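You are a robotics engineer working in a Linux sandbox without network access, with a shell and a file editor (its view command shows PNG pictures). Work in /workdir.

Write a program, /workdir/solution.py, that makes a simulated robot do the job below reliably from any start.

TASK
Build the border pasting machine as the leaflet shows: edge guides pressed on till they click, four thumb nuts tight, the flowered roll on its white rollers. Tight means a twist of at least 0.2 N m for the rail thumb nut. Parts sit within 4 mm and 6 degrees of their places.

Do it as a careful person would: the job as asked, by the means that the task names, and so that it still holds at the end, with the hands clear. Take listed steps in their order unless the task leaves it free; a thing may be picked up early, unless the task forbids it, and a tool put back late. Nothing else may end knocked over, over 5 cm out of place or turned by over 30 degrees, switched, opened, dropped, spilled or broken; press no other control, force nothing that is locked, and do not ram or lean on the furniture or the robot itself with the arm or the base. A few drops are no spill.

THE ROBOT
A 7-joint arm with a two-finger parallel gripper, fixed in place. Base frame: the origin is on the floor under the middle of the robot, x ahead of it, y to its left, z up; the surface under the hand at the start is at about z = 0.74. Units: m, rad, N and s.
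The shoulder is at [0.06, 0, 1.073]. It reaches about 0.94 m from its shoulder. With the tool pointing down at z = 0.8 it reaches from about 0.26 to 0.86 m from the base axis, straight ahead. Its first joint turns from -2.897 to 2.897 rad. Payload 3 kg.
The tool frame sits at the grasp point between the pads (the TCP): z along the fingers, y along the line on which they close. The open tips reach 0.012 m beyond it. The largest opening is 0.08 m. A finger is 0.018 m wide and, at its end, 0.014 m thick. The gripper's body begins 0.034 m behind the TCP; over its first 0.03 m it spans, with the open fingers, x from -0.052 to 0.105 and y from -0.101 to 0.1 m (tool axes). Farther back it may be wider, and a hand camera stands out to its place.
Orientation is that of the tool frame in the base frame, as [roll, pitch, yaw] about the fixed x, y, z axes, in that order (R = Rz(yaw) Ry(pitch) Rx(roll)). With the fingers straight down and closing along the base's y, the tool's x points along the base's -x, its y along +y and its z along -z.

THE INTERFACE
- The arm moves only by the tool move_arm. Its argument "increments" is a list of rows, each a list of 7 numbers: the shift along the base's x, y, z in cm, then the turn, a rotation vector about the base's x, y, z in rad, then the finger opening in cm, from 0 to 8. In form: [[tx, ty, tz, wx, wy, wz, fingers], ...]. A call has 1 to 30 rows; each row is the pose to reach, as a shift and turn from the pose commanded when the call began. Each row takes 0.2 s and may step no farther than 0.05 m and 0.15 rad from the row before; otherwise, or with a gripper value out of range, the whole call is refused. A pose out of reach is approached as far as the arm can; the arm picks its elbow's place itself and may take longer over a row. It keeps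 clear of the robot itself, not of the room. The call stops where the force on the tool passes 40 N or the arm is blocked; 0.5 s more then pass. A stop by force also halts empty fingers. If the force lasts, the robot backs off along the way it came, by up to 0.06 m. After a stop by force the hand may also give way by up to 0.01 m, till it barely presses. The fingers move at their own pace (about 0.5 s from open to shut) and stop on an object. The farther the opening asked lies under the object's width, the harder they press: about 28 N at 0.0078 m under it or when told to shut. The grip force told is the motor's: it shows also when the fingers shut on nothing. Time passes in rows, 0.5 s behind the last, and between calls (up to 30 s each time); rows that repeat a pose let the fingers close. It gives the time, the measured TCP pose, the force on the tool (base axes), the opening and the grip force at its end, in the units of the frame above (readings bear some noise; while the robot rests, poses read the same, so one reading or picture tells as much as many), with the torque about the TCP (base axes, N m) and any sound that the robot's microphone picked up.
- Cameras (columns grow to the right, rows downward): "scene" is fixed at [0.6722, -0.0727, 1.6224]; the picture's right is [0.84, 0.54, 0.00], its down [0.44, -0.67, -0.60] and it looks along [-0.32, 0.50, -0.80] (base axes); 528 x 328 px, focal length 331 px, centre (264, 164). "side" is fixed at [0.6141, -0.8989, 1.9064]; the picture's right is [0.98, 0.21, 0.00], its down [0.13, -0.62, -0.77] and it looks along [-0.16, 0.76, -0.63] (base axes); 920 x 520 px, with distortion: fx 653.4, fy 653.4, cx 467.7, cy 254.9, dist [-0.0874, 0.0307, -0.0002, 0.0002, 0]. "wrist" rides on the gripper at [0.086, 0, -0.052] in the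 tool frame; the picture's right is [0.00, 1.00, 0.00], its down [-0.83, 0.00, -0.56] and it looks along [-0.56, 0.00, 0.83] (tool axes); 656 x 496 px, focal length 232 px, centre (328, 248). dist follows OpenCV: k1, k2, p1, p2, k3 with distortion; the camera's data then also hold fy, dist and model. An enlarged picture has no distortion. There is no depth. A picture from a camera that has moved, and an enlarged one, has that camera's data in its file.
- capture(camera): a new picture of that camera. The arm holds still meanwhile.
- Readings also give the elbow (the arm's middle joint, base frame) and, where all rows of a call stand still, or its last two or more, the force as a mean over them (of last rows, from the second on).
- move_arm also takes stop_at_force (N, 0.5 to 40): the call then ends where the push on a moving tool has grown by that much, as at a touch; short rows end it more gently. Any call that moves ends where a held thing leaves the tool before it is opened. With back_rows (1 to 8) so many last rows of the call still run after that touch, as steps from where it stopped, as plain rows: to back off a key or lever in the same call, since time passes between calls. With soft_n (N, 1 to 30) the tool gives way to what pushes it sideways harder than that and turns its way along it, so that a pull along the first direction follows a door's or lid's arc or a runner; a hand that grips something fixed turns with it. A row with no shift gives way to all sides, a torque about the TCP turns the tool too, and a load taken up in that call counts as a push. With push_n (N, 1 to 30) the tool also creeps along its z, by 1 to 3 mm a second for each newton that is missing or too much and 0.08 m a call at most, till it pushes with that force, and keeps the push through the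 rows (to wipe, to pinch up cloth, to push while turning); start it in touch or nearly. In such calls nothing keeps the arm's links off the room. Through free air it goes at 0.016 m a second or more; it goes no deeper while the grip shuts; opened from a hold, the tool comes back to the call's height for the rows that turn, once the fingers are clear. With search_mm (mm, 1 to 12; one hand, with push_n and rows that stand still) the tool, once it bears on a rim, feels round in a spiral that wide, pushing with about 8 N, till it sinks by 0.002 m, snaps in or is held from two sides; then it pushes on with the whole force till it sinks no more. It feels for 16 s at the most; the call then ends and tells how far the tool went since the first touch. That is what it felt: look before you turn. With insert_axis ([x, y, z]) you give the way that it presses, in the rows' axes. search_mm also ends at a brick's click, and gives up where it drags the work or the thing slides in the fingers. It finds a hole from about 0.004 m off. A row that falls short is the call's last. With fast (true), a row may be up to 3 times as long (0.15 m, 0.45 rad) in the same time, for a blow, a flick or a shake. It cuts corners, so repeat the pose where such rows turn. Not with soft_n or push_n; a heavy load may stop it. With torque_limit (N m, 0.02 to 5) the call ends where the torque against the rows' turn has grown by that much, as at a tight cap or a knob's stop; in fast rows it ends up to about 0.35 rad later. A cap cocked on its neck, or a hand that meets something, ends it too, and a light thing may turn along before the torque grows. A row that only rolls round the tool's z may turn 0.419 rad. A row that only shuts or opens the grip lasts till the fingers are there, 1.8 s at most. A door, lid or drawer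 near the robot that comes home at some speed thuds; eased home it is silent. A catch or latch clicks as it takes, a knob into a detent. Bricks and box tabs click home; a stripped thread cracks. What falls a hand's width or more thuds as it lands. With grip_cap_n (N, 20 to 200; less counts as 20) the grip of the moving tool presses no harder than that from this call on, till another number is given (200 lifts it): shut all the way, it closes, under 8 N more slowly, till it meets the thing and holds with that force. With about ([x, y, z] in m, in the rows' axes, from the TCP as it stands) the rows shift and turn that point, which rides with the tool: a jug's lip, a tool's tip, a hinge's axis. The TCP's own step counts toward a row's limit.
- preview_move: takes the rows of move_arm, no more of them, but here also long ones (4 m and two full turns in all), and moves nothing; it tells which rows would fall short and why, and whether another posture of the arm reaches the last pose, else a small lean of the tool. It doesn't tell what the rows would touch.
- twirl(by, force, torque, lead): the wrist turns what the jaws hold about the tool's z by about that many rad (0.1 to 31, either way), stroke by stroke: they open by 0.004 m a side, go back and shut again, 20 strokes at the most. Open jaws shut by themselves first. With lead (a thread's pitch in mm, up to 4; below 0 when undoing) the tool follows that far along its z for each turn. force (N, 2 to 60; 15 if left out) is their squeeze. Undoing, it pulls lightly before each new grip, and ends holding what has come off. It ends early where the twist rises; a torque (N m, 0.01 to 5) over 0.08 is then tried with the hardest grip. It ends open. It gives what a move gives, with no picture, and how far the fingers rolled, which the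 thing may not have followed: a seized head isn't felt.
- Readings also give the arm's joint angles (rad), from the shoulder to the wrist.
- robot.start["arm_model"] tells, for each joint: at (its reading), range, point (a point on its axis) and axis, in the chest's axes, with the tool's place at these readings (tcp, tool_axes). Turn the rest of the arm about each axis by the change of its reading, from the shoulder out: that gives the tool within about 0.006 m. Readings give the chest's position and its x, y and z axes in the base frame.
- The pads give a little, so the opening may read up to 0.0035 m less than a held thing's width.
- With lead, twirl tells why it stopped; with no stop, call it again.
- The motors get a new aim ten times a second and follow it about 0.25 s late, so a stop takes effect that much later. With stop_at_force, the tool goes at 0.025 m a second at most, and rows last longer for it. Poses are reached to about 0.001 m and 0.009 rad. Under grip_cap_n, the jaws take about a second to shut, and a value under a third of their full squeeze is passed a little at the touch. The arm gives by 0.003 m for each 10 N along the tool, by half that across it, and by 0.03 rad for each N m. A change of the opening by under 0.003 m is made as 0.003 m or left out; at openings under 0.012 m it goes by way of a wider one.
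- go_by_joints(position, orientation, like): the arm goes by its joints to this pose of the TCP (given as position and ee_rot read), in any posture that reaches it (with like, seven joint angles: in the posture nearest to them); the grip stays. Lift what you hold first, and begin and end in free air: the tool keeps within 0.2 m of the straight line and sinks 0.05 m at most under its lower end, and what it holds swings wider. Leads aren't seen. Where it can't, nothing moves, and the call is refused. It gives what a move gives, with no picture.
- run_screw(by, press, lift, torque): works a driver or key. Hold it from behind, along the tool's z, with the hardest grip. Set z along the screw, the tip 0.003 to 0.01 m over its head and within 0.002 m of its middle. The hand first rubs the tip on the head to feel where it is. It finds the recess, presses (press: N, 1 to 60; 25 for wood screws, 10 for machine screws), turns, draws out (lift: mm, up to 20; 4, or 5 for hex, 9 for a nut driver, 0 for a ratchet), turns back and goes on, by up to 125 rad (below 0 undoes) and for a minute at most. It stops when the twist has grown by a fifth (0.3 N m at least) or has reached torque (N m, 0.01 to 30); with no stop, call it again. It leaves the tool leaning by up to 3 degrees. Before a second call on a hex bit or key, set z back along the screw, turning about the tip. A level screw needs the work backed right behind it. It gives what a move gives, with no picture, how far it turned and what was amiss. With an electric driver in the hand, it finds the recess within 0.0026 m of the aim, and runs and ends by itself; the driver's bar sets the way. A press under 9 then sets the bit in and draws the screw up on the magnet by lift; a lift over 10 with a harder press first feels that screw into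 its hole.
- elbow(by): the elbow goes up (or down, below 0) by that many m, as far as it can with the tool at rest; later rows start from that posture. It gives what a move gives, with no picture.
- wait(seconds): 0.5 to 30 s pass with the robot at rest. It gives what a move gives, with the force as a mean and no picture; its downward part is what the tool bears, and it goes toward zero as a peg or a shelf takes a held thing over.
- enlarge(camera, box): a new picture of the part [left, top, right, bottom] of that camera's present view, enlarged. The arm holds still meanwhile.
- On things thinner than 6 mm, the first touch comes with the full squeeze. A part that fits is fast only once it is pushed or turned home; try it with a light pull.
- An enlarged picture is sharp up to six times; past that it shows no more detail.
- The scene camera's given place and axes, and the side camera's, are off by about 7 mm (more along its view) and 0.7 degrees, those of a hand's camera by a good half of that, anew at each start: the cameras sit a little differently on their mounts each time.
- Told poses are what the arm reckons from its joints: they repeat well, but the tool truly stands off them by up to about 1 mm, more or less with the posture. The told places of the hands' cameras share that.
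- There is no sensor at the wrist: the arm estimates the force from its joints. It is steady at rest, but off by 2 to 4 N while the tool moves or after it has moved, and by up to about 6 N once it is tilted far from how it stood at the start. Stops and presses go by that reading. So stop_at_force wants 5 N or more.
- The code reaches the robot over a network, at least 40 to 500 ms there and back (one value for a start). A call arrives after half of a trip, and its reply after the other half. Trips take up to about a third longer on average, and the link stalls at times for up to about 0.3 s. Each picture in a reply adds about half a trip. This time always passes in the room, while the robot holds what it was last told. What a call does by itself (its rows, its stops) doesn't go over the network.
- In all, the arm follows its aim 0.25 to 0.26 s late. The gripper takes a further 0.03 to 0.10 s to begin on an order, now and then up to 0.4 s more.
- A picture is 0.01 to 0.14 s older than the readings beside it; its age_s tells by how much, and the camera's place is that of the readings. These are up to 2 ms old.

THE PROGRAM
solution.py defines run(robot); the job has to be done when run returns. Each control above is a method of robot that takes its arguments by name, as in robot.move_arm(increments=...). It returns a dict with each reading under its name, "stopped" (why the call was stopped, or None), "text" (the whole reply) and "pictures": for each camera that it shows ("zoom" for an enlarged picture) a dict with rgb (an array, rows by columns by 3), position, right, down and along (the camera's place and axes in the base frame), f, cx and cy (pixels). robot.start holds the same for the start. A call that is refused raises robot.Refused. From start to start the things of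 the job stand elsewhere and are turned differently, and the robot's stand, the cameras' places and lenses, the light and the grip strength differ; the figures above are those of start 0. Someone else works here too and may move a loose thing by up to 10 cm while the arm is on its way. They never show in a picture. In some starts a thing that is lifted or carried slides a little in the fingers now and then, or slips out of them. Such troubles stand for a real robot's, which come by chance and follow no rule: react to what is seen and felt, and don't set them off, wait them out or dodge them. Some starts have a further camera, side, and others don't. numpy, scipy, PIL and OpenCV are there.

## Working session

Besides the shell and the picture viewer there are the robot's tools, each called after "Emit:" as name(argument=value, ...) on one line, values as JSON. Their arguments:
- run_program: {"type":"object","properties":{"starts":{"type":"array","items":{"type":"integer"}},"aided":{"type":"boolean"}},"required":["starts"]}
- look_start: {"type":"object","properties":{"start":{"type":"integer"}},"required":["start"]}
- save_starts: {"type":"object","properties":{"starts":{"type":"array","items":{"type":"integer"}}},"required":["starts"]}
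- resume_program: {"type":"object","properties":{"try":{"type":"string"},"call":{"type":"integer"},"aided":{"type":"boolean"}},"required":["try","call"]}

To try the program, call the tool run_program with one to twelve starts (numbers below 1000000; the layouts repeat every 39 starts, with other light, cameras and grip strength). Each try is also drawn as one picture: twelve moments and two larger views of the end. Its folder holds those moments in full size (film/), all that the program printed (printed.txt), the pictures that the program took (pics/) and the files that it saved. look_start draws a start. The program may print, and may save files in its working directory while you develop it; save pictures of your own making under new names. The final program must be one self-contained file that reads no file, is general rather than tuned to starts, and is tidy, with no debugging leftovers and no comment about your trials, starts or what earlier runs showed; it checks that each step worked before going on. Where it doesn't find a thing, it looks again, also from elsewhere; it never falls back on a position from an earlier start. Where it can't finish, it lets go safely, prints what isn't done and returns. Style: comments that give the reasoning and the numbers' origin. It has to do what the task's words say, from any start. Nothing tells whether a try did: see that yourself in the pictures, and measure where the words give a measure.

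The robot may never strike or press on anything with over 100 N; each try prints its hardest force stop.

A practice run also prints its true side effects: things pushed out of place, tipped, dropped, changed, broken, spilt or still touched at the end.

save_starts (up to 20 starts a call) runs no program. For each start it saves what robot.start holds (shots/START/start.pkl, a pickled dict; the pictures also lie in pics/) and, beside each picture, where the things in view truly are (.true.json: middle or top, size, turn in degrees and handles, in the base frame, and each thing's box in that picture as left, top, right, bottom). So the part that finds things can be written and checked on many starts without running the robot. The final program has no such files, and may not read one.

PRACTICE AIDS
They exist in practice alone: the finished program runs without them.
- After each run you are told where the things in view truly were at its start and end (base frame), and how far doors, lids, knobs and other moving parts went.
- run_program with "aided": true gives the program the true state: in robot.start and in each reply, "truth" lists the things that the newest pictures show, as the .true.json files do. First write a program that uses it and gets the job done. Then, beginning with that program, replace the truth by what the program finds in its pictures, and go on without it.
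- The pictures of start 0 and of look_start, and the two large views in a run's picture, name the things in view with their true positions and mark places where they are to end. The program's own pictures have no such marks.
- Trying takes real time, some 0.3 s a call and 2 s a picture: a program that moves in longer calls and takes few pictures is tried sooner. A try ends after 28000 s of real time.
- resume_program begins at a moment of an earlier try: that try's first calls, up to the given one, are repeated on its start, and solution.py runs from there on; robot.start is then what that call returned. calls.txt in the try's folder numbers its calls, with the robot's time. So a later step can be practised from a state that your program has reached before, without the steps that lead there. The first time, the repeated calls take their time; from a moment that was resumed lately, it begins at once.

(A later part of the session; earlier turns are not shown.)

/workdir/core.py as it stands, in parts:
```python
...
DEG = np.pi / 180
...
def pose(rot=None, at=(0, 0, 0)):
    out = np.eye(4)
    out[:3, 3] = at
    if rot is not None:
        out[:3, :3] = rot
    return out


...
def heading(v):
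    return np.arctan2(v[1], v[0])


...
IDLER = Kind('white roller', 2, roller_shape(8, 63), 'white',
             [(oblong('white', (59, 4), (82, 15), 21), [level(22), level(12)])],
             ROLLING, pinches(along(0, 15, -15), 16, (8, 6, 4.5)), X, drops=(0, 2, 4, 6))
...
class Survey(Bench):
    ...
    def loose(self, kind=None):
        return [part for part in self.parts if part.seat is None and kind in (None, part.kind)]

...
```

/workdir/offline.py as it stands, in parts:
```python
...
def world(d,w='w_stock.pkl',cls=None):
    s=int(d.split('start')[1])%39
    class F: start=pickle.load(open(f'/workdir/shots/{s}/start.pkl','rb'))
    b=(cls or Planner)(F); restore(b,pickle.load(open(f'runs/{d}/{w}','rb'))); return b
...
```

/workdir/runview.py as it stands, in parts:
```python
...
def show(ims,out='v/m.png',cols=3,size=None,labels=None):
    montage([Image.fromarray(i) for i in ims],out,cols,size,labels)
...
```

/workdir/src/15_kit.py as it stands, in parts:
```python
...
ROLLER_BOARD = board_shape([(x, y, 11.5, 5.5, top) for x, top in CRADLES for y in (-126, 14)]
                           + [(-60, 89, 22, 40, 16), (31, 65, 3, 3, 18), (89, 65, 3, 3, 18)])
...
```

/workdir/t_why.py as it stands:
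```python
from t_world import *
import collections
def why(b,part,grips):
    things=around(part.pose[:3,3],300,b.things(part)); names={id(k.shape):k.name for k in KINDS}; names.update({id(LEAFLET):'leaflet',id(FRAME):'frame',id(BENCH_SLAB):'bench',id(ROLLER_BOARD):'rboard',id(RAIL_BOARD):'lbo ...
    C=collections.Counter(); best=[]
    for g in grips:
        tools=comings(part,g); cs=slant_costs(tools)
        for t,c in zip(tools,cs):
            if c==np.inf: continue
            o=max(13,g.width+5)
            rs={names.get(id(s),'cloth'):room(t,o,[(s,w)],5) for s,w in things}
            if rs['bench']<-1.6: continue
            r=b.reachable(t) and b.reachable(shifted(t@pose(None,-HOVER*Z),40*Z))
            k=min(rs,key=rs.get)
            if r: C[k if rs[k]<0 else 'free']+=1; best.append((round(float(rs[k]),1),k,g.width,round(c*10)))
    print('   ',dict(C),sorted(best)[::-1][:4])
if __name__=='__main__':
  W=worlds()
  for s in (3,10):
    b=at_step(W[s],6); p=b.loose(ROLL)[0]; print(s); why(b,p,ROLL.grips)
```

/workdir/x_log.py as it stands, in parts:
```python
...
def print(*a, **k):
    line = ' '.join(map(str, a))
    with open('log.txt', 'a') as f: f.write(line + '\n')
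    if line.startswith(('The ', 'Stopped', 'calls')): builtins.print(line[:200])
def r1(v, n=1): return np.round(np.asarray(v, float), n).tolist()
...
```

View /workdir/v/m.png

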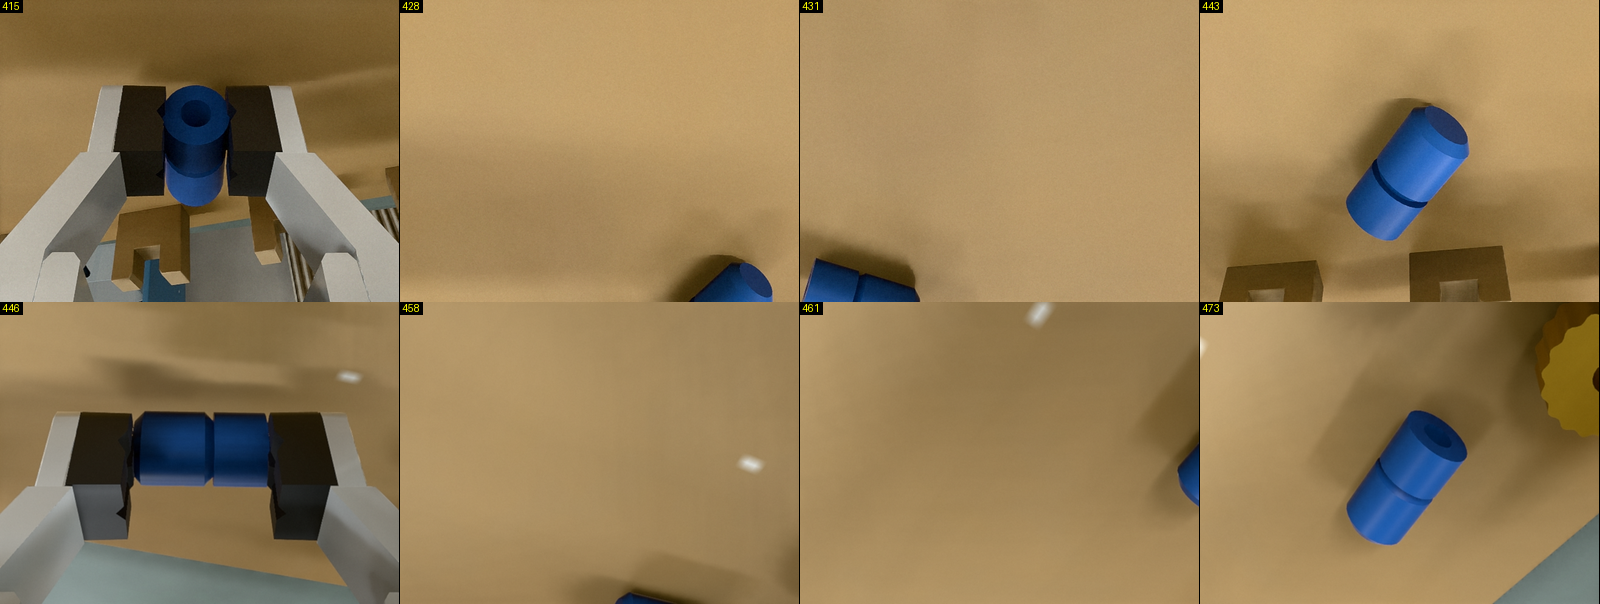

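```bash
cd /workdir && cat > /tmp/d.py <<'E'
import sys; sys.path.insert(0,'/workdir')
from t_why import *
b=world('027_start42','w_5.pkl',Job); R=Run('027_start42')
for p in b.loose(IDLER): print(r1(p.pose[:3,3]),r1(p.pose[:3,0],2)); why(b,p,IDLER.grips)
for w in ('w_stock.pkl','w_5.pkl','w_6.pkl'):
    c=world('027_start42',w,Job); print(w,r1(c.boards[ROLLER_BOARD][:3,3]),round(heading(c.boards[ROLLER_BOARD][:3,0])/DEG,1))
ims=[R.raw(n) for n in (296,299)]
R=Run('027_start46'); ims+=[R.raw(n) for n in (726,729) if n in R.tools]
R=Run('027_start40'); ims+=[R.raw(n) for n in (447,450)]
show(ims,cols=3,size=(492,372))
E
python /tmp/d.py; sed -n '/== step 2/,/== step 3/p' runs/027_start42/log.txt | cut -c1-130;  sed -n '/== step 12/,/== step 14/p' runs/027_start46/log.txt | cut -c1-130 | grep -v "twirl\|fit_frame\|grip"
```

```text
[243.0, 630.9, 746.1] [0.71, 0.7, 0.0]
    {'rboard': 28} [(-4.6, 'rboard', 16, 8), (-4.6, 'rboard', 16, 8), (-4.7, 'rboard', 16, 8), (-4.7, 'rboard', 16, 8)]
w_stock.pkl [241.9, 712.2, 740.0] -46.0
w_5.pkl [248.5, 702.4, 740.0] -45.5
w_6.pkl [248.2, 702.9, 740.0] -45.5
== step 2 wiper from call 205
wiper g1.0 [2.2 x20 y0 o15] [0.1 x0 y0 o13] seat daring 0.0 call 205 1s at [274.0, 597.0, 764.0]
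   fit check_part yellow pic208 n=1 q=0.91 d=[-0.1, 0.1, -0.1] r=[-0.4, -0.3, -0.0]
   fit check_part yellow pic211 n=2 q=0.92 d=[-0.1, 0.0, -0.0] r=[-0.3, -0.4, 0.0]
   board [-0.0, 1.3, 0.1]
   grip pic216 q=0.75 d=[0.1, -0.3, 0.5] r=[-1.2, -0.4, 0.1] w=4.4 learn
   grip pic219 q=0.85 d=[0.1, 0.3, -0.0] r=[0.9, 0.1, -0.1] w=3.7 imprint
   fit fit_frame green pic222 n=1 q=0.78 d=[0.1, -0.0, 0.0] r=[-0.0, -0.1, -0.1]
   fit fit_frame green pic225 n=2 q=0.79 d=[0.2, 0.1, 0.1] r=[0.0, -0.1, 0.0]
   grip pic227 q=0.89 d=[0.1, 0.3, -1.0] r=[1.1, -0.6, 0.1] w=3.0 imprint
   lowered [0.3, -0.1, 0.1] F [0.9, 1.8, -0.8]
   fit fit_frame green pic237 n=2 q=0.77 d=[-0.2, -0.2, 0.0] r=[0.0, 0.0, 0.1]
   fit check_seat yellow pic237 n=2 q=0.94 d=[0.1, 0.3, 0.5] r=[-0.3, -0.5, -0.1]
== step 3 press roller from call 237
== step 12 thumb nut from call 725
thumb nut g0.0 [1.6 x0 y0 o37] [0.1 x0 y0 o33] seat daring 0.0 call 725 1s at [652.0, 438.0, 756.0]
   fit check_part brass pic729 n=1 q=0.55 d=[-0.0, 0.4, -1.3] r=[-1.2, -1.7, 0.0]
thumb nut: the thumb nut is not where it was
   fit recognise brass pic735 n=2 q=0.72 d=[-0.1, -0.1, 0.2] r=[-0.1, 0.3, 18.5]
thumb nut g0.0 [1.7 x0 y0 o37] [0.1 x0 y0 o33] seat daring 0.0 call 735 1s at [652.0, 438.0, 756.0]
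   fit check_part brass pic739 n=1 q=0.55 d=[0.2, 0.5, -1.2] r=[-0.9, -1.2, 0.0]
thumb nut: the thumb nut is not where it was
   fit recognise brass pic745 n=2 q=0.75 d=[0.0, 0.0, 0.0] r=[0.1, -0.0, 4.7]
thumb nut g1.0 [0.9 x0 y0 o33] [0.0 x0 y0 o33] seat daring 0.0 call 745 1s at [652.0, 438.0, 755.0]
   fit check_part brass pic749 n=1 q=0.60 d=[-0.3, -0.0, -2.3] r=[-2.7, -1.8, 0.0]
   fit check_part brass pic752 n=2 q=0.65 d=[-0.7, 1.1, 0.8] r=[0.6, -0.1, 0.0]
   board [0.3, -0.3, 0.0]
   #771 move_arm rows=15 {'stop_at_force': 7.0} t=1722 z=845.3 F=[-0.3, -0.3, 1.8] w=24.7 q3=0.38 stopped in row 13: the force on 
   lowered [-0.3, -0.1, 6.3] F [-0.3, -0.3, 1.8]
   tighten 0.14 [0.29, 0.16, 0.2, 0.12, 0.09, 0.12, 0.12, 0.16, 0.22, 0.28, 0.29, 0.42, 0.35, 0.21, 0.25, 0.31] 31.3
   fit check_seat brass pic807 n=2 q=0.82 d=[-0.1, 0.3, -0.2] r=[0.0, 0.4, -0.0]
== step 13 thumb nut from call 807
thumb nut g1.0 [3.8 x0 y0 o37] [0.0 x0 y0 o33] seat daring 0.0 call 807 0s at [620.0, 402.0, 756.0]
   fit check_part brass pic810 n=1 q=0.67 d=[0.3, 0.7, -1.5] r=[0.9, -1.9, 0.0]
   fit check_part brass pic813 n=2 q=0.67 d=[0.3, 0.7, -1.5] r=[0.9, -1.9, 0.0]
   board [-0.0, 0.3, 0.1]
thumb nut: the thumb nut lies otherwise than was planned for
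thumb nut g1.0 [1.6 x0 y-10 o37] [0.0 x0 y-10 o33] halt0 daring 0.0 call 813 2s at [620.0, 403.0, 754.0]
   fit check_part brass pic817 n=1 q=0.68 d=[-0.0, -0.4, 1.3] r=[0.2, -0.2, -0.0]
   fit check_part brass pic820 n=2 q=0.75 d=[0.0, -0.7, 1.5] r=[-0.2, -0.5, 0.0]
   board [0.6, -0.7, 0.0]
   lowered [0.6, 0.4, 0.6] F [-0.6, 1.8, 0.9]
   fit recognise brass pic841 n=2 q=0.76 d=[0.0, 0.0, -0.0] r=[0.2, 0.3, 12.8]
thumb nut g0.0 [0.9 x0 y0 o37] [0.1 x0 y0 o33] seat daring 0.0 call 841 1s at [577.0, 247.0, 756.0]
   fit check_part brass pic844 n=1 q=0.70 d=[0.3, 0.0, -0.3] r=[0.8, 0.6, 0.0]
   fit check_part brass pic847 n=2 q=0.77 d=[0.2, -0.2, -0.0] r=[-0.3, 0.6, 0.0]
   #865 move_arm rows=15 {'stop_at_force': 7.0} t=2044 z=843.7 F=[-0.2, -0.2, 1.9] w=24.6 q3=0.23 stopped in row 13: the force on 
   lowered [-0.0, -0.2, 6.5] F [-0.2, -0.2, 1.9]
   tighten 0.06 [0.31, 0.21, 0.29, 0.12, 0.14, -0.02, -0.11, -0.02, 0.26, 0.25, 0.05, 0.2, 0.16, 0.09, 0.29, 0.23] 31.9
   fit check_seat brass pic901 n=2 q=0.84 d=[0.3, 0.1, -0.3] r=[0.1, 0.0, 0.0]
== step 14 flowered roll from call 901
```

```bash
cd /workdir && wc -l src/*.py
```

```text
    99 src/00_head.py
   145 src/10_shapes.py
   127 src/15_kit.py
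    37 src/18_colour.py
   185 src/20_vision.py
    74 src/25_search.py
   204 src/28_kinds.py
   154 src/30_arm.py
    87 src/35_camera.py
   139 src/40_bench.py
   237 src/45_stock.py
   205 src/50_plan.py
   200 src/60_handle.py
   269 src/70_job.py
  2162 total
```

```bash
cd /workdir && cat src/00*.py src/10*.py src/15*.py
```

```text
"""Builds the border pasting machine in the order of its leaflet.

Lengths are in mm and angles in rad; they are converted where the robot is called.
A pose is a 4 x 4 matrix from a thing's own axes to the base frame.
"""
import functools
import itertools

import cv2
import numpy as np
from scipy import ndimage
from scipy.optimize import least_squares
from scipy.spatial import ConvexHull
from scipy.spatial.transform import Rotation

X, Y, Z = np.eye(3)
DEG = np.pi / 180
BENCH = 740.0  # the bench's height, as given


class Trouble(Exception):
    """A step didn't work out."""


class Mislaid(Trouble):
    """A part isn't where it was thought to be."""

    def __init__(self, part, what):
        super().__init__(f'the {part.kind.name} {what}')
        self.part = part


# ---------------------------------------------------------------- poses

def unit(v):
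    v = np.asarray(v, float)
    return v / np.maximum(np.linalg.norm(v, axis=-1, keepdims=True), 1e-12)


def spin(rotvec):
    return Rotation.from_rotvec(np.asarray(rotvec, float)).as_matrix()


def pose(rot=None, at=(0, 0, 0)):
    out = np.eye(4)
    out[:3, 3] = at
    if rot is not None:
        out[:3, :3] = rot
    return out


def flat(x, y, z, yaw):
    return pose(spin(Z * yaw), (x, y, z))


def inv(t):
    return pose(t[:3, :3].T, -t[:3, :3].T @ t[:3, 3])


def apply(t, points):
    return np.asarray(points, float) @ t[:3, :3].T + t[:3, 3]


def shifted(t, by):
    return pose(t[:3, :3], t[:3, 3] + by)


def nudged(t, step):
    """The pose after a shift step[:3] and a turn step[3:] about its own origin, in base axes."""
    return pose(spin(step[3:]) @ t[:3, :3], t[:3, 3] + step[:3])


def difference(a, b):
    """The step that takes pose b to pose a."""
    return np.r_[a[:3, 3] - b[:3, 3], Rotation.from_matrix(a[:3, :3] @ b[:3, :3].T).as_rotvec()]


def heading(v):
    return np.arctan2(v[1], v[0])


def toward(yaw):
    return np.array([np.cos(yaw), np.sin(yaw), 0.0])


def wrap(angle):
    return (angle + np.pi) % (2 * np.pi) - np.pi


def angle_between(a, b):
    return np.arccos(np.clip(unit(a) @ unit(b), -1, 1))


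def swing(a, b):
    """The shortest turn that takes direction a to direction b."""
    axis = np.cross(a, b)
    if np.linalg.norm(axis) < 1e-9:
        axis = np.cross(a, X if abs(a[0]) < 0.9 else Y)
    return spin(unit(axis) * angle_between(a, b))


# ---------------------------------------------------------------- shapes

class Shape:
    """A rigid thing: the edges that pictures show of it, and convex solids that hide and block."""

    def __init__(self, spacing=2.0, keen=True):
        self.spacing = spacing
        self.keen = keen                  # blunt edges show only as a part of the outline
        self.edges = np.zeros((0, 4, 3))  # point, tangent and the normals of the two faces
        self.rods = []                    # cylinders, whose outline depends on the eye's place
        self.solids = []                  # corners and face planes
        self.bounds = np.zeros((0, 2, 3))  # the box round each solid

    def solid(self, corners):
        corners = np.asarray(corners, float)
        planes = ConvexHull(corners).equations
        _, first = np.unique(planes.round(3) + 0.0, axis=0, return_index=True)
        self.solids.append((corners, planes[first]))
        self.bounds = np.concatenate([self.bounds, [[corners.min(0), corners.max(0)]]])
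        return self

    def block(self, xs, ys, zs):
        return self.solid(list(itertools.product(xs, ys, zs)))

    def stations(self, a, b):
        count = max(1, round(np.linalg.norm(b - a) / self.spacing))
        return a + np.outer((np.arange(count) + 0.5) / count, b - a)

    def add_edges(self, points, tangent, face_a, face_b):
        rows = np.stack(np.broadcast_arrays(points, tangent, face_a, face_b), axis=1)
        self.edges = np.concatenate([self.edges, rows])

    def line(self, a, b, face_a, face_b):
        a, b = np.asarray(a, float), np.asarray(b, float)
        self.add_edges(self.stations(a, b), unit(b - a), face_a, face_b)

    def prism(self, outline, ends, axes=(X, Y, Z), closed=True):
        """Edges of an anticlockwise outline in the first two axes, drawn out along the third."""
        u, v, w = axes
        ring = np.array([p * u + q * v for p, q in outline])
        count = len(ring)
        steps = np.roll(ring, -1, axis=0) - ring
        normals = unit(np.cross(steps, np.cross(u, v)))
        for i in range(count if closed else count - 1):
            for end, side in zip(ends, (-w, w)):
                self.line(ring[i] + end * w, ring[i] + steps[i] + end * w, normals[i], side)
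            if (closed or i) and normals[i] @ normals[i - 1] < 0.8:  # gentler bends show no edge
                self.line(ring[i] + ends[0] * w, ring[i] + ends[1] * w, normals[i - 1], normals[i])
        return self

    def box(self, xs, ys, zs):
        self.prism([(xs[0], ys[0]), (xs[1], ys[0]), (xs[1], ys[1]), (xs[0], ys[1])], zs)
        return self.block(xs, ys, zs)

    @staticmethod
    def spokes(axis, count):
        turns = np.arange(count) * 2 * np.pi / count
        first = np.cross(axis, Y)
        return np.outer(np.cos(turns), first) + np.outer(np.sin(turns), np.cross(axis, first))

    def circle(self, centre, axis, radius, face_a, face_b):
        """A round edge; its faces' normals are given as (outward, along the axis)."""
        out = self.spokes(axis, max(16, round(2 * np.pi * radius / self.spacing)))
        self.add_edges(centre + radius * out, np.cross(axis, out),
                       face_a[0] * out + face_a[1] * axis, face_b[0] * out + face_b[1] * axis)
        return self

    def mouth(self, centre, facing, radius):
        return self.circle(np.asarray(centre, float), facing, radius, (0, 1), (0, 1))

    def turned(self, profile, axis=Z, at=(0, 0, 0)):
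        """A convex body of revolution from its (radius, station) profile."""
        profile, at = np.asarray(profile, float), np.asarray(at, float)
        steps = np.diff(profile, axis=0)
        faces = [(0, -1), *unit(np.c_[steps[:, 1], -steps[:, 0]]), (0, 1)]
        for i, (radius, station) in enumerate(profile):
            self.circle(at + station * axis, axis, radius, faces[i], faces[i + 1])
            if i and radius == profile[i - 1, 0]:
                middles = self.stations(at + profile[i - 1, 1] * axis, at + station * axis)
                self.rods.append((middles, axis, radius))
        widest = profile[profile[:, 0] == profile[:, 0].max()]
        ends = [(widest[0, 0], (widest[0, 1] + profile[0, 1]) / 2),
                (widest[0, 0], (widest[-1, 1] + profile[-1, 1]) / 2)]
        return self.solid(np.vstack([at + s * axis + r * self.spokes(axis, 16) for r, s in ends]))

    def outline(self, eye):
        """Points, tangents and outward directions (zero within the outline) of the edges that
        face an eye, all in the shape's own axes."""
        points, tangents, face_a, face_b = self.edges.transpose(1, 0, 2)
        front_a = ((eye - points) * face_a).sum(1) > 0
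        front_b = ((eye - points) * face_b).sum(1) > 0
        outward = (face_a + face_b) * (front_a != front_b)[:, None]
        found = [np.stack([points, tangents, outward], axis=1)[(front_a != front_b) | (front_a & self.keen)]]
        for middles, axis, radius in self.rods:
            across = eye - middles[0]
            across = across - axis * (across @ axis)
            if np.linalg.norm(across) > 1.2 * radius:
                for sign in (-1, 1):
                    out = spin(sign * axis * np.arccos(radius / np.linalg.norm(across))) @ unit(across)
                    found.append(np.stack(np.broadcast_arrays(middles + radius * out, axis, out), 1))
        return np.concatenate(found).transpose(1, 0, 2)

    def hides(self, eye, points, grow):
        """Which points lie behind the solids, grown by so much, as seen from the eye."""
        hidden = np.zeros(len(points), bool)
        rays = points - eye
        for _, planes in self.solids:
            room = grow - planes[:, :3] @ eye - planes[:, 3]
            rate = rays @ planes[:, :3].T
            cut = room / np.where(np.abs(rate) < 1e-9, 1e-9, rate)
            enter = np.where(rate < 0, cut, 0).max(1)
            hidden |= enter < np.where(rate < 0, 1, cut).min(1).clip(max=1)
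        return hidden

    def distance(self, points, most):
        """How far points lie outside the solids (too little near corners), up to `most`."""
        found, points = np.full(len(points), float(most)), np.ascontiguousarray(points.T)
        low, high = self.bounds[:, 0] - most, self.bounds[:, 1] + most
        near = np.flatnonzero(np.all((points > low.min(0)[:, None]) & (points < high.max(0)[:, None]), axis=0))
        if len(near):
            points = points[:, near]
            for i in np.flatnonzero(np.all((low < points.max(1)) & (high > points.min(1)), axis=1)):
                planes = self.solids[i][1]
                found[near] = np.minimum(found[near], (planes[:, :3] @ points + planes[:, 3:]).max(0))
        return found

    def skin(self, spacing):
        """Points on the solids' faces, about so far apart, and their corners."""
        points = []
        for corners, _ in self.solids:
            for a, b, c in corners[ConvexHull(corners).simplices]:
                count = int(2 * max(np.linalg.norm([b - a, c - a, c - b], axis=1)) / spacing) + 2
                u, v = np.array(np.triu_indices(count)) / (count - 1)
                points.append(a + np.outer(v - u, b - a) + np.outer(u, c - a))
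        points = np.vstack([corners for corners, _ in self.solids] + points)
        return points[np.unique((points / spacing).round(), axis=0, return_index=True)[1]]


def rounded(half_x, half_y, radius):
    """Anticlockwise outline of a rectangle with round corners."""
    return [((half_x - radius) * sx + radius * np.cos(a), (half_y - radius) * sy + radius * np.sin(a))
            for k, (sx, sy) in enumerate([(1, 1), (-1, 1), (-1, -1), (1, -1)])
            for a in (k + np.linspace(0, 1, 5)) * np.pi / 2]


# ---------------------------------------------------------------- the kit
# All sizes were measured on the parts, in close pictures from several sides.

WALL_IN, WALL_OUT, WALL_TOP, HALF_LENGTH, FLOOR = 65.0, 75.0, 75.0, 128.0, 10.0
SLOTS = [(-88.0, 9.0, 46.0), (-46.0, 9.0, 46.0), (23.5, 9.0, 59.0),  # middle, width, bottom
         (50.0, 9.0, 39.0), (76.0, 5.0, 45.0)]
BAR_X, BAR_TOP, PEG_Y, PEG_TOP = -16.0, 48.0, 53.0, 58.0
STUD_X, STUD_Y, STUD_TOP = 116.0, 70.0, 99.0
RIBS, RIB_TOP, CHAMFER = [(-5.0, -1.0), (105.0, 110.0)], 18.0, 2.0
BOARD_TOP = 8.0


def frame_shape():
    """Origin on the bench under its middle, x toward the trough's end."""
    shape = Shape(3.0)
    comb = [(HALF_LENGTH, FLOOR), (HALF_LENGTH, WALL_TOP)]
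    for x, width, bottom in reversed(SLOTS):
        near, far = x + width / 2, x - width / 2
        comb += [(near + CHAMFER, WALL_TOP), (near, WALL_TOP - CHAMFER), (near, bottom),
                 (far, bottom), (far, WALL_TOP - CHAMFER), (far - CHAMFER, WALL_TOP)]
    comb += [(-HALF_LENGTH, WALL_TOP), (-HALF_LENGTH, FLOOR)]
    teeth = [-HALF_LENGTH, *[x + s * w / 2 for x, w, _ in SLOTS for s in (-1, 1)], HALF_LENGTH]
    for side in (-1, 1):
        ys = sorted([side * WALL_IN, side * WALL_OUT])
        shape.prism(comb, ys, (X, Z, Y), closed=False)
        for a, b in zip(teeth[::2], teeth[1::2]):
            shape.solid([(x, y, z) for y in ys for x, z in [
                (a, FLOOR), (b, FLOOR), (a, WALL_TOP - CHAMFER), (b, WALL_TOP - CHAMFER),
                (a + CHAMFER, WALL_TOP), (b - CHAMFER, WALL_TOP)]])
        for x, width, bottom in SLOTS:
            shape.block((x - width / 2 - 1, x + width / 2 + 1), ys, (FLOOR, bottom))
        shape.turned([(3, BAR_TOP), (3, PEG_TOP - 0.7), (2.3, PEG_TOP)], Z, (BAR_X, side * PEG_Y, 0))
        for end in (-1, 1):
            shape.turned([(3, WALL_TOP), (3, STUD_TOP - 1.2), (2, STUD_TOP)], Z,
                         (end * STUD_X, side * STUD_Y, 0))
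    inside = (-WALL_IN, WALL_IN)
    shape.block((-HALF_LENGTH, HALF_LENGTH), (-80, 80), (0, FLOOR))
    shape.block((BAR_X - 10, BAR_X + 10), inside, (BAR_TOP - 8, BAR_TOP))
    for side in (-1, 1):
        for x, z in ((BAR_X + 10 * side, BAR_TOP), (HALF_LENGTH * side, FLOOR)):
            shape.line((x, -WALL_IN, z), (x, WALL_IN, z), Z, X * side)
    for xs in RIBS:
        shape.block(xs, inside, (FLOOR, RIB_TOP))
    return shape


def barrel(radius, half, chamfer=1.0):
    return [(radius - chamfer, -half), (radius, chamfer - half),
            (radius, half - chamfer), (radius - chamfer, half)]


def roller_shape(radius, half, collar=None):
    shape = Shape(1.5).turned(barrel(radius, half), X).turned(barrel(4, 76, 0.7), X)
    return shape.turned(barrel(6, collar), X) if collar else shape


def roll_shape():
    shape = Shape().turned([(25, -45), (25, 45)], X)
    for x in (-42.3, -35.8, 35.8, 42.3):  # the edges of its dark bands
        shape.circle(x * X, X, 25, (1, 0), (1, 0))
    return shape.mouth(45 * X, X, 8.9).mouth(-45 * X, -X, 8.9)


def wiper_shape():
    shape = Shape(1.5).box((-76.3, 76.3), (-1.9, 1.9), (-13, 13))
    return shape.box((76.3, 79.3), (-5, 5), (-13, 13)).box((-79.3, -76.3), (-5, 5), (-13, 13))


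def rail_shape():
    shape = Shape(1.0).box((-HALF_LENGTH, HALF_LENGTH), (-8, 8), (-4, 4))
    for x, up in itertools.product((-STUD_X, STUD_X), (-1, 1)):
        shape.mouth((x, 0, 4 * up), Z * up, 4.0)
    return shape


def trough_shape():
    """x along its long side, z toward its open top. Only its rim shows well, and that, being
    bevelled, a little small."""
    shape = Shape(keen=False)
    for ring, side in [(rounded(62.6, 50.6, 7.4), -1), (rounded(59.95, 47.95, 4.75), 1)]:
        ring = np.c_[ring, np.full(len(ring), 12.35)]
        for a, b in zip(ring, np.roll(ring, -1, axis=0)):
            shape.line(a, b, Z, side * unit(np.cross(Z, b - a)))
    shape.block((-60, 60), (-48, 48), (-12.5, -9.5))
    for side in (-1, 1):
        shape.block((-57, 57), (48 * side, 51 * side), (-12.5, 12.5))
        shape.block((60 * side, 63 * side), (-45, 45), (-12.5, 12.5))
    return shape


def guide_shape():
    """z from the end with the hole to the shut, chamfered end; a groove runs round it."""
    shape = Shape(0.6).turned([(7.5, -14), (7.5, -3)])
    return shape.turned([(5.5, -3), (7.5, -1), (7.5, 12), (5.5, 14)]).mouth(-14 * Z, -Z, 3.4)


def nut_shape():
    """z from the hub, which goes down, to the top of the fluted head."""
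    shape = Shape(0.6).turned([(7.7, -7), (7.7, -3)]).turned([(12.75, -3), (12.75, 7)])
    return shape.mouth(7 * Z, Z, 3.3).mouth(-7 * Z, -Z, 3.3)


def board_shape(rests):
    """A parts board with its rests: (x, y, half width, half length, top)."""
    shape = Shape(1.5, keen=False).box((-130, 130), (-140, 140), (0, BOARD_TOP))
    for x, y, half_x, half_y, top in rests:
        shape.block((x - half_x, x + half_x), (y - half_y, y + half_y), (0, top))
    return shape


def leaflet_shape():
    """A sheet that leans back along y, on a prop."""
    shape, corners = Shape(4.0), np.array([(-210, -96.5, 0), (210, -96.5, 0), (210, 96.5, 265), (-210, 96.5, 265)])
    face = unit(np.cross(X, corners[2] - corners[1]))
    for a, b in zip(corners, np.roll(corners, -1, axis=0)):
        shape.line(a, b, face, 0.01 * unit(np.cross(b - a, face)) - face)
    return shape.solid([*corners, (-210, 96.5, 0), (210, 96.5, 0)])


FRAME, LEAFLET = frame_shape(), leaflet_shape()
CRADLES = [(-99, 40), (-40.5, 28), (7, 26), (53.5, 26), (101.5, 22)]  # x and top; y is -56 +- 70
ROLLER_BOARD = board_shape([(x, y, 11.5, 5.5, top) for x, top in CRADLES for y in (-126, 14)]
                           + [(-60, 89, 22, 40, 16), (31, 65, 3, 3, 18), (89, 65, 3, 3, 18)])
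RAIL_BOARD = board_shape([(x, -45, 5, 38, 16) for x in (-78, 78)])
BENCH_SLAB = Shape().block((-2000, 2000), (-2000, 2000), (0, BENCH))
```

```bash
cd /workdir && cat src/18*.py src/20*.py src/25*.py
```

```text
# ---------------------------------------------------------------- colours

BENCH_RGB = np.array([112.0, 128.0, 122.0])  # the bench's paint; pictures are balanced to it


def ramp(value, none, full):
    return np.clip((value - none) / (full - none), 0, 1)


def colour_likeness(rgb, colour):
    """How much each pixel looks like a colour (0..1). Ratios to green don't depend on the light;
    each ramp runs from a value of the surroundings to one of the thing itself."""
    r, g, b = (rgb[..., i] + 4 for i in range(3))  # the 4 keeps dark grain out of the ratios
    red, blue = r / g, b / g
    warm = ramp(red, 1.0, 1.08) * ramp(red, 1.75, 1.5)
    if colour == 'green':
        return ramp(red, 0.8, 0.68) * ramp(blue, 0.97, 0.9)
    if colour == 'red':
        return ramp(red, 1.7, 2.2) * ramp(blue, 1.2, 1.0)
    if colour == 'blue':
        return ramp(blue, 1.15, 1.4) * ramp(red, 0.95, 0.78)
    if colour == 'yellow':
        return warm * ramp(blue, 0.56, 0.4)
    if colour == 'brass':
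        return warm * ramp(blue, 0.62, 0.45)
    if colour == 'tan':
        return warm * ramp(blue, 0.85, 0.78)
    if colour == 'black':
        return ramp(g, 85, 60) * ramp(blue, 0.75, 0.9) * ramp(red, 0.65, 0.8) * ramp(red, 1.2, 1.05)
    if colour == 'bench':
        off = np.abs(np.array([red, blue]).T - BENCH_RGB[::2] / BENCH_RGB[1]).T
        return np.float32(ramp(off.max(0), 0.065, 0.04) * ramp(g, 60, 80))
    if colour == 'cloth':
        return ramp(g, 135, 155) * ramp(red, 0.92, 0.96) * ramp(blue, 0.8, 0.88)
    return ramp(g, 90, 130) * ramp(red, 0.89, 0.95) * ramp(red, 1.15, 1.08) * ramp(blue, 0.74, 0.82)


# ---------------------------------------------------------------- pictures

class View:
    """A picture with its camera's pose (x right, y down, z along the view)."""

    def __init__(self, picture, balance=(1, 1, 1)):
        axes = np.column_stack([picture['right'], picture['down'], picture['along']])
        self.told = pose(Rotation.from_matrix(axes).as_matrix(), np.asarray(picture['position']) * 1000)
        self.camera = self.told
        self.f, self.centre = picture['f'], np.array([picture['cx'], picture['cy']])
        self.rgb = cv2.GaussianBlur(picture['rgb'].astype(np.float32), (0, 0), 0.8)
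        self.size = np.array(self.rgb.shape[1::-1])
        self.screens = []  # (shape, pose) of the hand, which hides what lies behind it
        self.tint(balance)

    def tint(self, gain):
        """Balance the colours, and undo the camera's own exposure where it shows enough bench."""
        self.rgb *= np.float32(gain)
        rgb = self.rgb[::4, ::4] + 1
        bench = np.all(np.abs(rgb / rgb[..., 1:2] - BENCH_RGB / BENCH_RGB[1]) < 0.05, axis=2)
        if bench.mean() > 0.1:
            self.rgb *= np.float32(np.clip(BENCH_RGB[1] / np.median(rgb[bench][:, 1]), 0.75, 1.4))
        self.maps = {}

    @property
    def eye(self):
        return self.camera[:3, 3]

    def depth(self, points):
        return (points - self.eye) @ self.camera[:3, 2]

    def project(self, points):
        local = apply(inv(self.camera), points)
        return self.centre + self.f * local[..., :2] / np.maximum(local[..., 2:], 1.0)

    def shows(self, points, border=0):
        pixels = self.project(points)
        return np.all((pixels > border) & (pixels < self.size - border), axis=-1)

    def ray(self, pixels):
        pixels = (np.asarray(pixels, float) - self.centre) / self.f
        return unit(np.concatenate([pixels, np.ones_like(pixels[..., :1])], -1) @ self.camera[:3, :3].T)

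    def at_height(self, pixels, z):
        rays = self.ray(pixels)
        return self.eye + rays * (z - self.eye[2]) / np.minimum(rays[..., 2:], -1e-3)

    @staticmethod
    def sample(image, pixels, outside=0):
        grid = (pixels - 0.5).astype(np.float32)  # a pixel's middle lies at its index plus a half
        return cv2.remap(image, grid[..., 0], grid[..., 1], cv2.INTER_LINEAR,
                         borderValue=(outside,) * 3)

    def likeness(self, colour):
        if colour not in self.maps:
            self.maps[colour] = colour_likeness(self.rgb, colour)
        return self.maps[colour]

    def uncovered(self, others=()):
        """For each pixel, whether it shows the bench's level past the hand and these things."""
        if others or 'uncovered' not in self.maps:
            pixels = np.dstack(np.meshgrid(*(np.arange(2, side, 4) for side in self.size)))
            points = self.at_height(pixels, BENCH + 14).reshape(-1, 3)
            hidden = self.ray(pixels)[..., 2].ravel() > -0.3  # too shallow to tell a place
            for shape, where in [*self.screens, *others]:
                hidden |= shape.hides(apply(inv(where), self.eye), apply(inv(where), points),
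                                      9.0 if shape is LEAFLET else 1.5)  # its place is known least well
            self.maps['uncovered'] = cv2.resize(np.float32(~hidden).reshape(pixels.shape[:2]), tuple(self.size))
        return self.maps['uncovered']


class Edges:
    """The edges of a posed shape in one view, with the picture's contrast across each of them."""

    STEPS = np.arange(-14, 15)

    def __init__(self, view, shape, colour, where, reach, others):
        eye = apply(inv(where), view.eye)
        points, tangents, outward = shape.outline(eye)
        world = apply(where, points)
        pixels = view.project(world)
        along = (view.project(apply(where, points + 0.1 * tangents)) - pixels) * 10
        # One sample in every five pixels: closer ones tell nothing new.
        walked = np.cumsum(np.minimum(np.linalg.norm(along, axis=1) * shape.spacing / 5, 1))
        keep = np.flatnonzero((np.diff(walked // 1, prepend=-1) > 0) & view.shows(world, 4))
        keep = keep[~shape.hides(eye, points[keep], -0.2)]
        for other, its_pose in [*view.screens, *others]:
            back = inv(its_pose)
            keep = keep[~other.hides(apply(back, view.eye), apply(back, world[keep]), 0.3)]
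        self.count = len(keep)
        if not self.count:
            return
        self.world, pixels, along = world[keep], pixels[keep], unit(along[keep])
        self.samples = np.stack([points, tangents, outward])[:, keep]
        across = along[:, ::-1] * (1, -1)
        # Pixels moved across the edge for each mm that the point moves along the base axes.
        pull = np.stack([((view.project(self.world + 0.1 * axis) - pixels) * across).sum(1) * 10
                         for axis in (X, Y, Z)], axis=1)
        side = (pull @ where[:3, :3] * outward[keep]).sum(1)
        flip = np.where(side < 0, -1, 1)[:, None]
        across, self.pull = across * flip, pull * flip
        self.rim = np.abs(side) > 1e-6
        self.scale = np.linalg.norm(self.pull, axis=1)
        self.pixels, self.across = pixels, across
        self.stride = np.maximum(self.scale * reach / 12, 0.5)
        offsets = self.stride[:, None] * self.STEPS
        track = pixels[:, None] + offsets[..., None] * across[:, None]
        track = np.clip(track, 2.5, view.size - 2.5)
        profile = sum(view.sample(view.rgb, track + k * along[:, None]) for k in (-1.5, 0, 1.5)) / 3
        self.contrast = np.linalg.norm(np.gradient(profile, axis=1), axis=2)
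        self.contrast /= np.minimum(self.stride, 1.5)[:, None]
        self.strength = self.contrast ** 2 / (1 + self.contrast / 12)  # keen edges mustn't outshout
        # An outline has the thing's colour on its inner side, and seldom on its outer side.
        gap = (np.maximum(self.stride, 3)[:, None] * across)[:, None]
        self.inner, outer = (view.sample(view.likeness(colour), track + k * gap) for k in (-1, 1))
        self.strength *= np.where(self.rim[:, None], (0.1 + self.inner) * (1.3 - outer), 0.6)

    def match(self, moved, spread):
        """Offsets (px) and weights of the edges near where the samples now lie."""
        offsets = self.stride[:, None] * self.STEPS
        width = np.maximum(spread * self.scale, 1.2)
        near = np.exp(-0.5 * ((offsets - moved[:, None]) / width[:, None]) ** 2)
        peak = self.strength >= ndimage.maximum_filter1d(self.strength, 3, axis=1)
        best = np.clip((self.strength * peak * near).argmax(1), 1, len(self.STEPS) - 2)
        rows = np.arange(self.count)
        left, top, right = (self.contrast[rows, best + k] for k in (-1, 0, 1))
        vertex = np.clip(0.5 * (right - left) / np.maximum(2 * top - left - right, 1e-3), -1, 1)
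        found = (self.strength * peak * near)[rows, best]
        return offsets[rows, best] + vertex * self.stride, found / (found + 4), width


class Imprint(Shape):
    """The clear edges of a posed shape, just where one picture shows them. Later pictures from
    the same side are compared with it, free of the errors of the model and of the camera's mount."""

    def __init__(self, view, shape, colour, where):
        super().__init__(spacing=np.inf)  # its samples are thinned out already
        edges = Edges(view, shape, colour, where, 1.0, ())
        offset, weight, width = edges.match(np.zeros(edges.count), 0.35)
        edges.samples[0] += edges.pull @ where[:3, :3] * (offset / edges.scale ** 2)[:, None]
        self.samples = edges.samples[:, (weight > 0.6) & (np.abs(offset) < width)]

    def outline(self, eye):
        return self.samples


def fit(shape, colour, where, views, reach=4.0, shift=30.0, turn=1.0, others=(), prior=None,
        axes=np.eye(3), slack=0.7):
    """The pose at which the shape's edges lie on the pictures' edges, and how well they do (0..1).

    The search narrows from `reach` mm. `shift` and `turn` tell how far, along and about the
    `axes`, the pose is believed to lie from `prior` (from `where` if there is none). Each view
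    may be off by `slack` on its own, as the arm truly stands off its told poses."""
    prior = where if prior is None else prior
    both = np.kron(np.eye(2), axes)
    belief = np.eye(6 + 3 * len(views)) / slack ** 2
    belief[:6, :6] = both / np.r_[np.ones(3) * shift, np.ones(3) * turn] ** 2 @ both.T
    offs = np.zeros((len(views), 3))
    for span in [reach * k for k in (1, 0.7, 0.45, 0.25) if reach * k > 1] + [1.0, 0.6]:
        seen = []
        for view, off, own in zip(views, offs, np.eye(len(views))):
            edges = Edges(view, shape, colour, shifted(where, off), span, others)
            if edges.count:
                seen.append((edges, np.c_[edges.pull, np.cross(edges.world - where[:3, 3], edges.pull),
                                          np.kron(own, edges.pull)]))
        if not seen:
            return where, 0.0
        step, stray = np.zeros(len(belief)), np.r_[difference(where, prior), offs.ravel()]
        for spread in span * np.array([0.7, 0.5, 0.35, 0.25]):
            normal, push = belief.copy(), -belief @ stray
            for edges, slope in seen:
                offset, weight, width = edges.match(slope @ step, spread)
                weight = weight / (width ** 2 + (offset - slope @ step) ** 2)
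                normal += slope.T @ (slope * weight[:, None])
                push += slope.T @ (offset * weight)
            step = np.linalg.solve(normal, push)
        where, offs = nudged(where, step[:6]), offs + step[6:].reshape(-1, 3)
    hits = []
    for edges, slope in seen:
        offset, weight, width = edges.match(slope @ step, 0.35)
        hits.append(weight * (np.abs(offset - slope @ step) < width))
    hits = np.concatenate(hits)
    return where, float(hits.sum() / (len(hits) + 10))  # a few samples alone prove little


# ---------------------------------------------------------------- searching by colour

def patch(xs, ys, z, spacing=4.0):
    """Points that fill a level rectangle."""
    axes = [np.linspace(a, b, int((b - a) / spacing) + 1) for a, b in (xs, ys)]
    return np.array([(x, y, z) for x, y in itertools.product(*axes)])


def border(half_x, half_y, z):
    return np.vstack([patch((-half_x, half_x), (y, y), z) for y in (-half_y, half_y)]
                     + [patch((x, x), (-half_y, half_y), z) for x in (-half_x, half_x)])


class Pattern:
    """Points (x, y, height over the bench) at which a thing shows its colour, and points round it
    at which it doesn't. It looks the same again after a turn by `period`."""

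    def __init__(self, colour, inside, outside, period=np.pi, cell=2.0):
        self.colour, self.period, self.cell = colour, period, cell
        self.points = np.vstack([inside, outside])
        self.weights = np.r_[np.full(len(inside), 1 / len(inside)), np.full(len(outside), -1 / len(outside))]

    def search(self, views, area, half, least):
        """(score, pose on the bench) of the places that match, the best first. The area is a
        rectangle with these half sides round a pose."""
        reach = np.linalg.norm(self.points[:, :2], axis=1).max()
        rim = int(reach / self.cell) + 2
        grid = level_grid(area, np.array(half) + rim * self.cell, self.cell)
        layers = {z: mosaic(views, self.colour, grid, BENCH + z) for z in np.unique(self.points[:, 2])}
        best, best_yaw = np.full(grid.shape[:2], -1.0), np.zeros(grid.shape[:2])
        turns = int(self.period / min(0.4, 2.5 * self.cell / reach)) + 1
        for yaw in np.arange(turns) * self.period / turns:
            cells = (self.points @ spin(Z * yaw).T / self.cell).round().astype(int) + rim
            score = 0
            for z, layer in layers.items():
                kernel, level = np.zeros((2 * rim + 1,) * 2, np.float32), self.points[:, 2] == z
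                np.add.at(kernel, (cells[level, 1], cells[level, 0]), self.weights[level])
                score = score + cv2.filter2D(layer, -1, kernel)
            best_yaw[score > best] = yaw + heading(area[:3, 0])
            best = np.maximum(best, score)
        inner = np.s_[rim:-rim, rim:-rim]
        best, best_yaw, grid = best[inner], best_yaw[inner], grid[inner]
        peaks = np.argwhere((best > least) & (best == ndimage.maximum_filter(best, 9)))
        found = [(best[i, j], flat(*grid[i, j], BENCH, best_yaw[i, j])) for i, j in peaks]
        return sorted(found, key=lambda sighting: -sighting[0])


def level_grid(area, half, cell):
    steps = np.dstack(np.meshgrid(*(np.arange(-side, side + cell, cell) for side in half)))
    return area[:2, 3] + steps @ spin(Z * heading(area[:3, 0]))[:2, :2].T


def mosaic(views, colour, grid, z):
    """A colour's likeness on a level grid: the mean of the views that show each point, in which
    near and steep ones count most."""
    points = np.dstack([grid, np.full(grid.shape[:2], z)])
    total, weights = 0, 1e-4
    for view in views:
        pixels = view.project(points)
        weight = view.sample(view.uncovered(), pixels) * (400 / np.linalg.norm(points - view.eye, axis=2)) ** 3
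        total, weights = total + weight * view.sample(view.likeness(colour), pixels), weights + weight
    return (total / weights).astype(np.float32)


FRAME_PATTERN = Pattern(
    'green', np.vstack([patch((-120, 120), (-70, 70), 10, 20), *(patch((-122, 122), (y, y), 68) for y in (-70, 70))]),
    np.vstack([border(145, 97, 0), border(145, 97, 68)]), cell=5.0)
LEAFLET_PATTERN = Pattern(
    'white', np.vstack([patch((-200, 200), (y, y), z) for y, z in [(-88, 12), (-38, 80), (13, 150)]]),
    np.vstack([patch((-200, 200), (-112, -112), 0),
               *([(x, y, z)] * 15 for x in (-225, 225) for y, z in [(-88, 12), (-38, 80), (13, 150)])]),
    period=2 * np.pi, cell=6.0)
```

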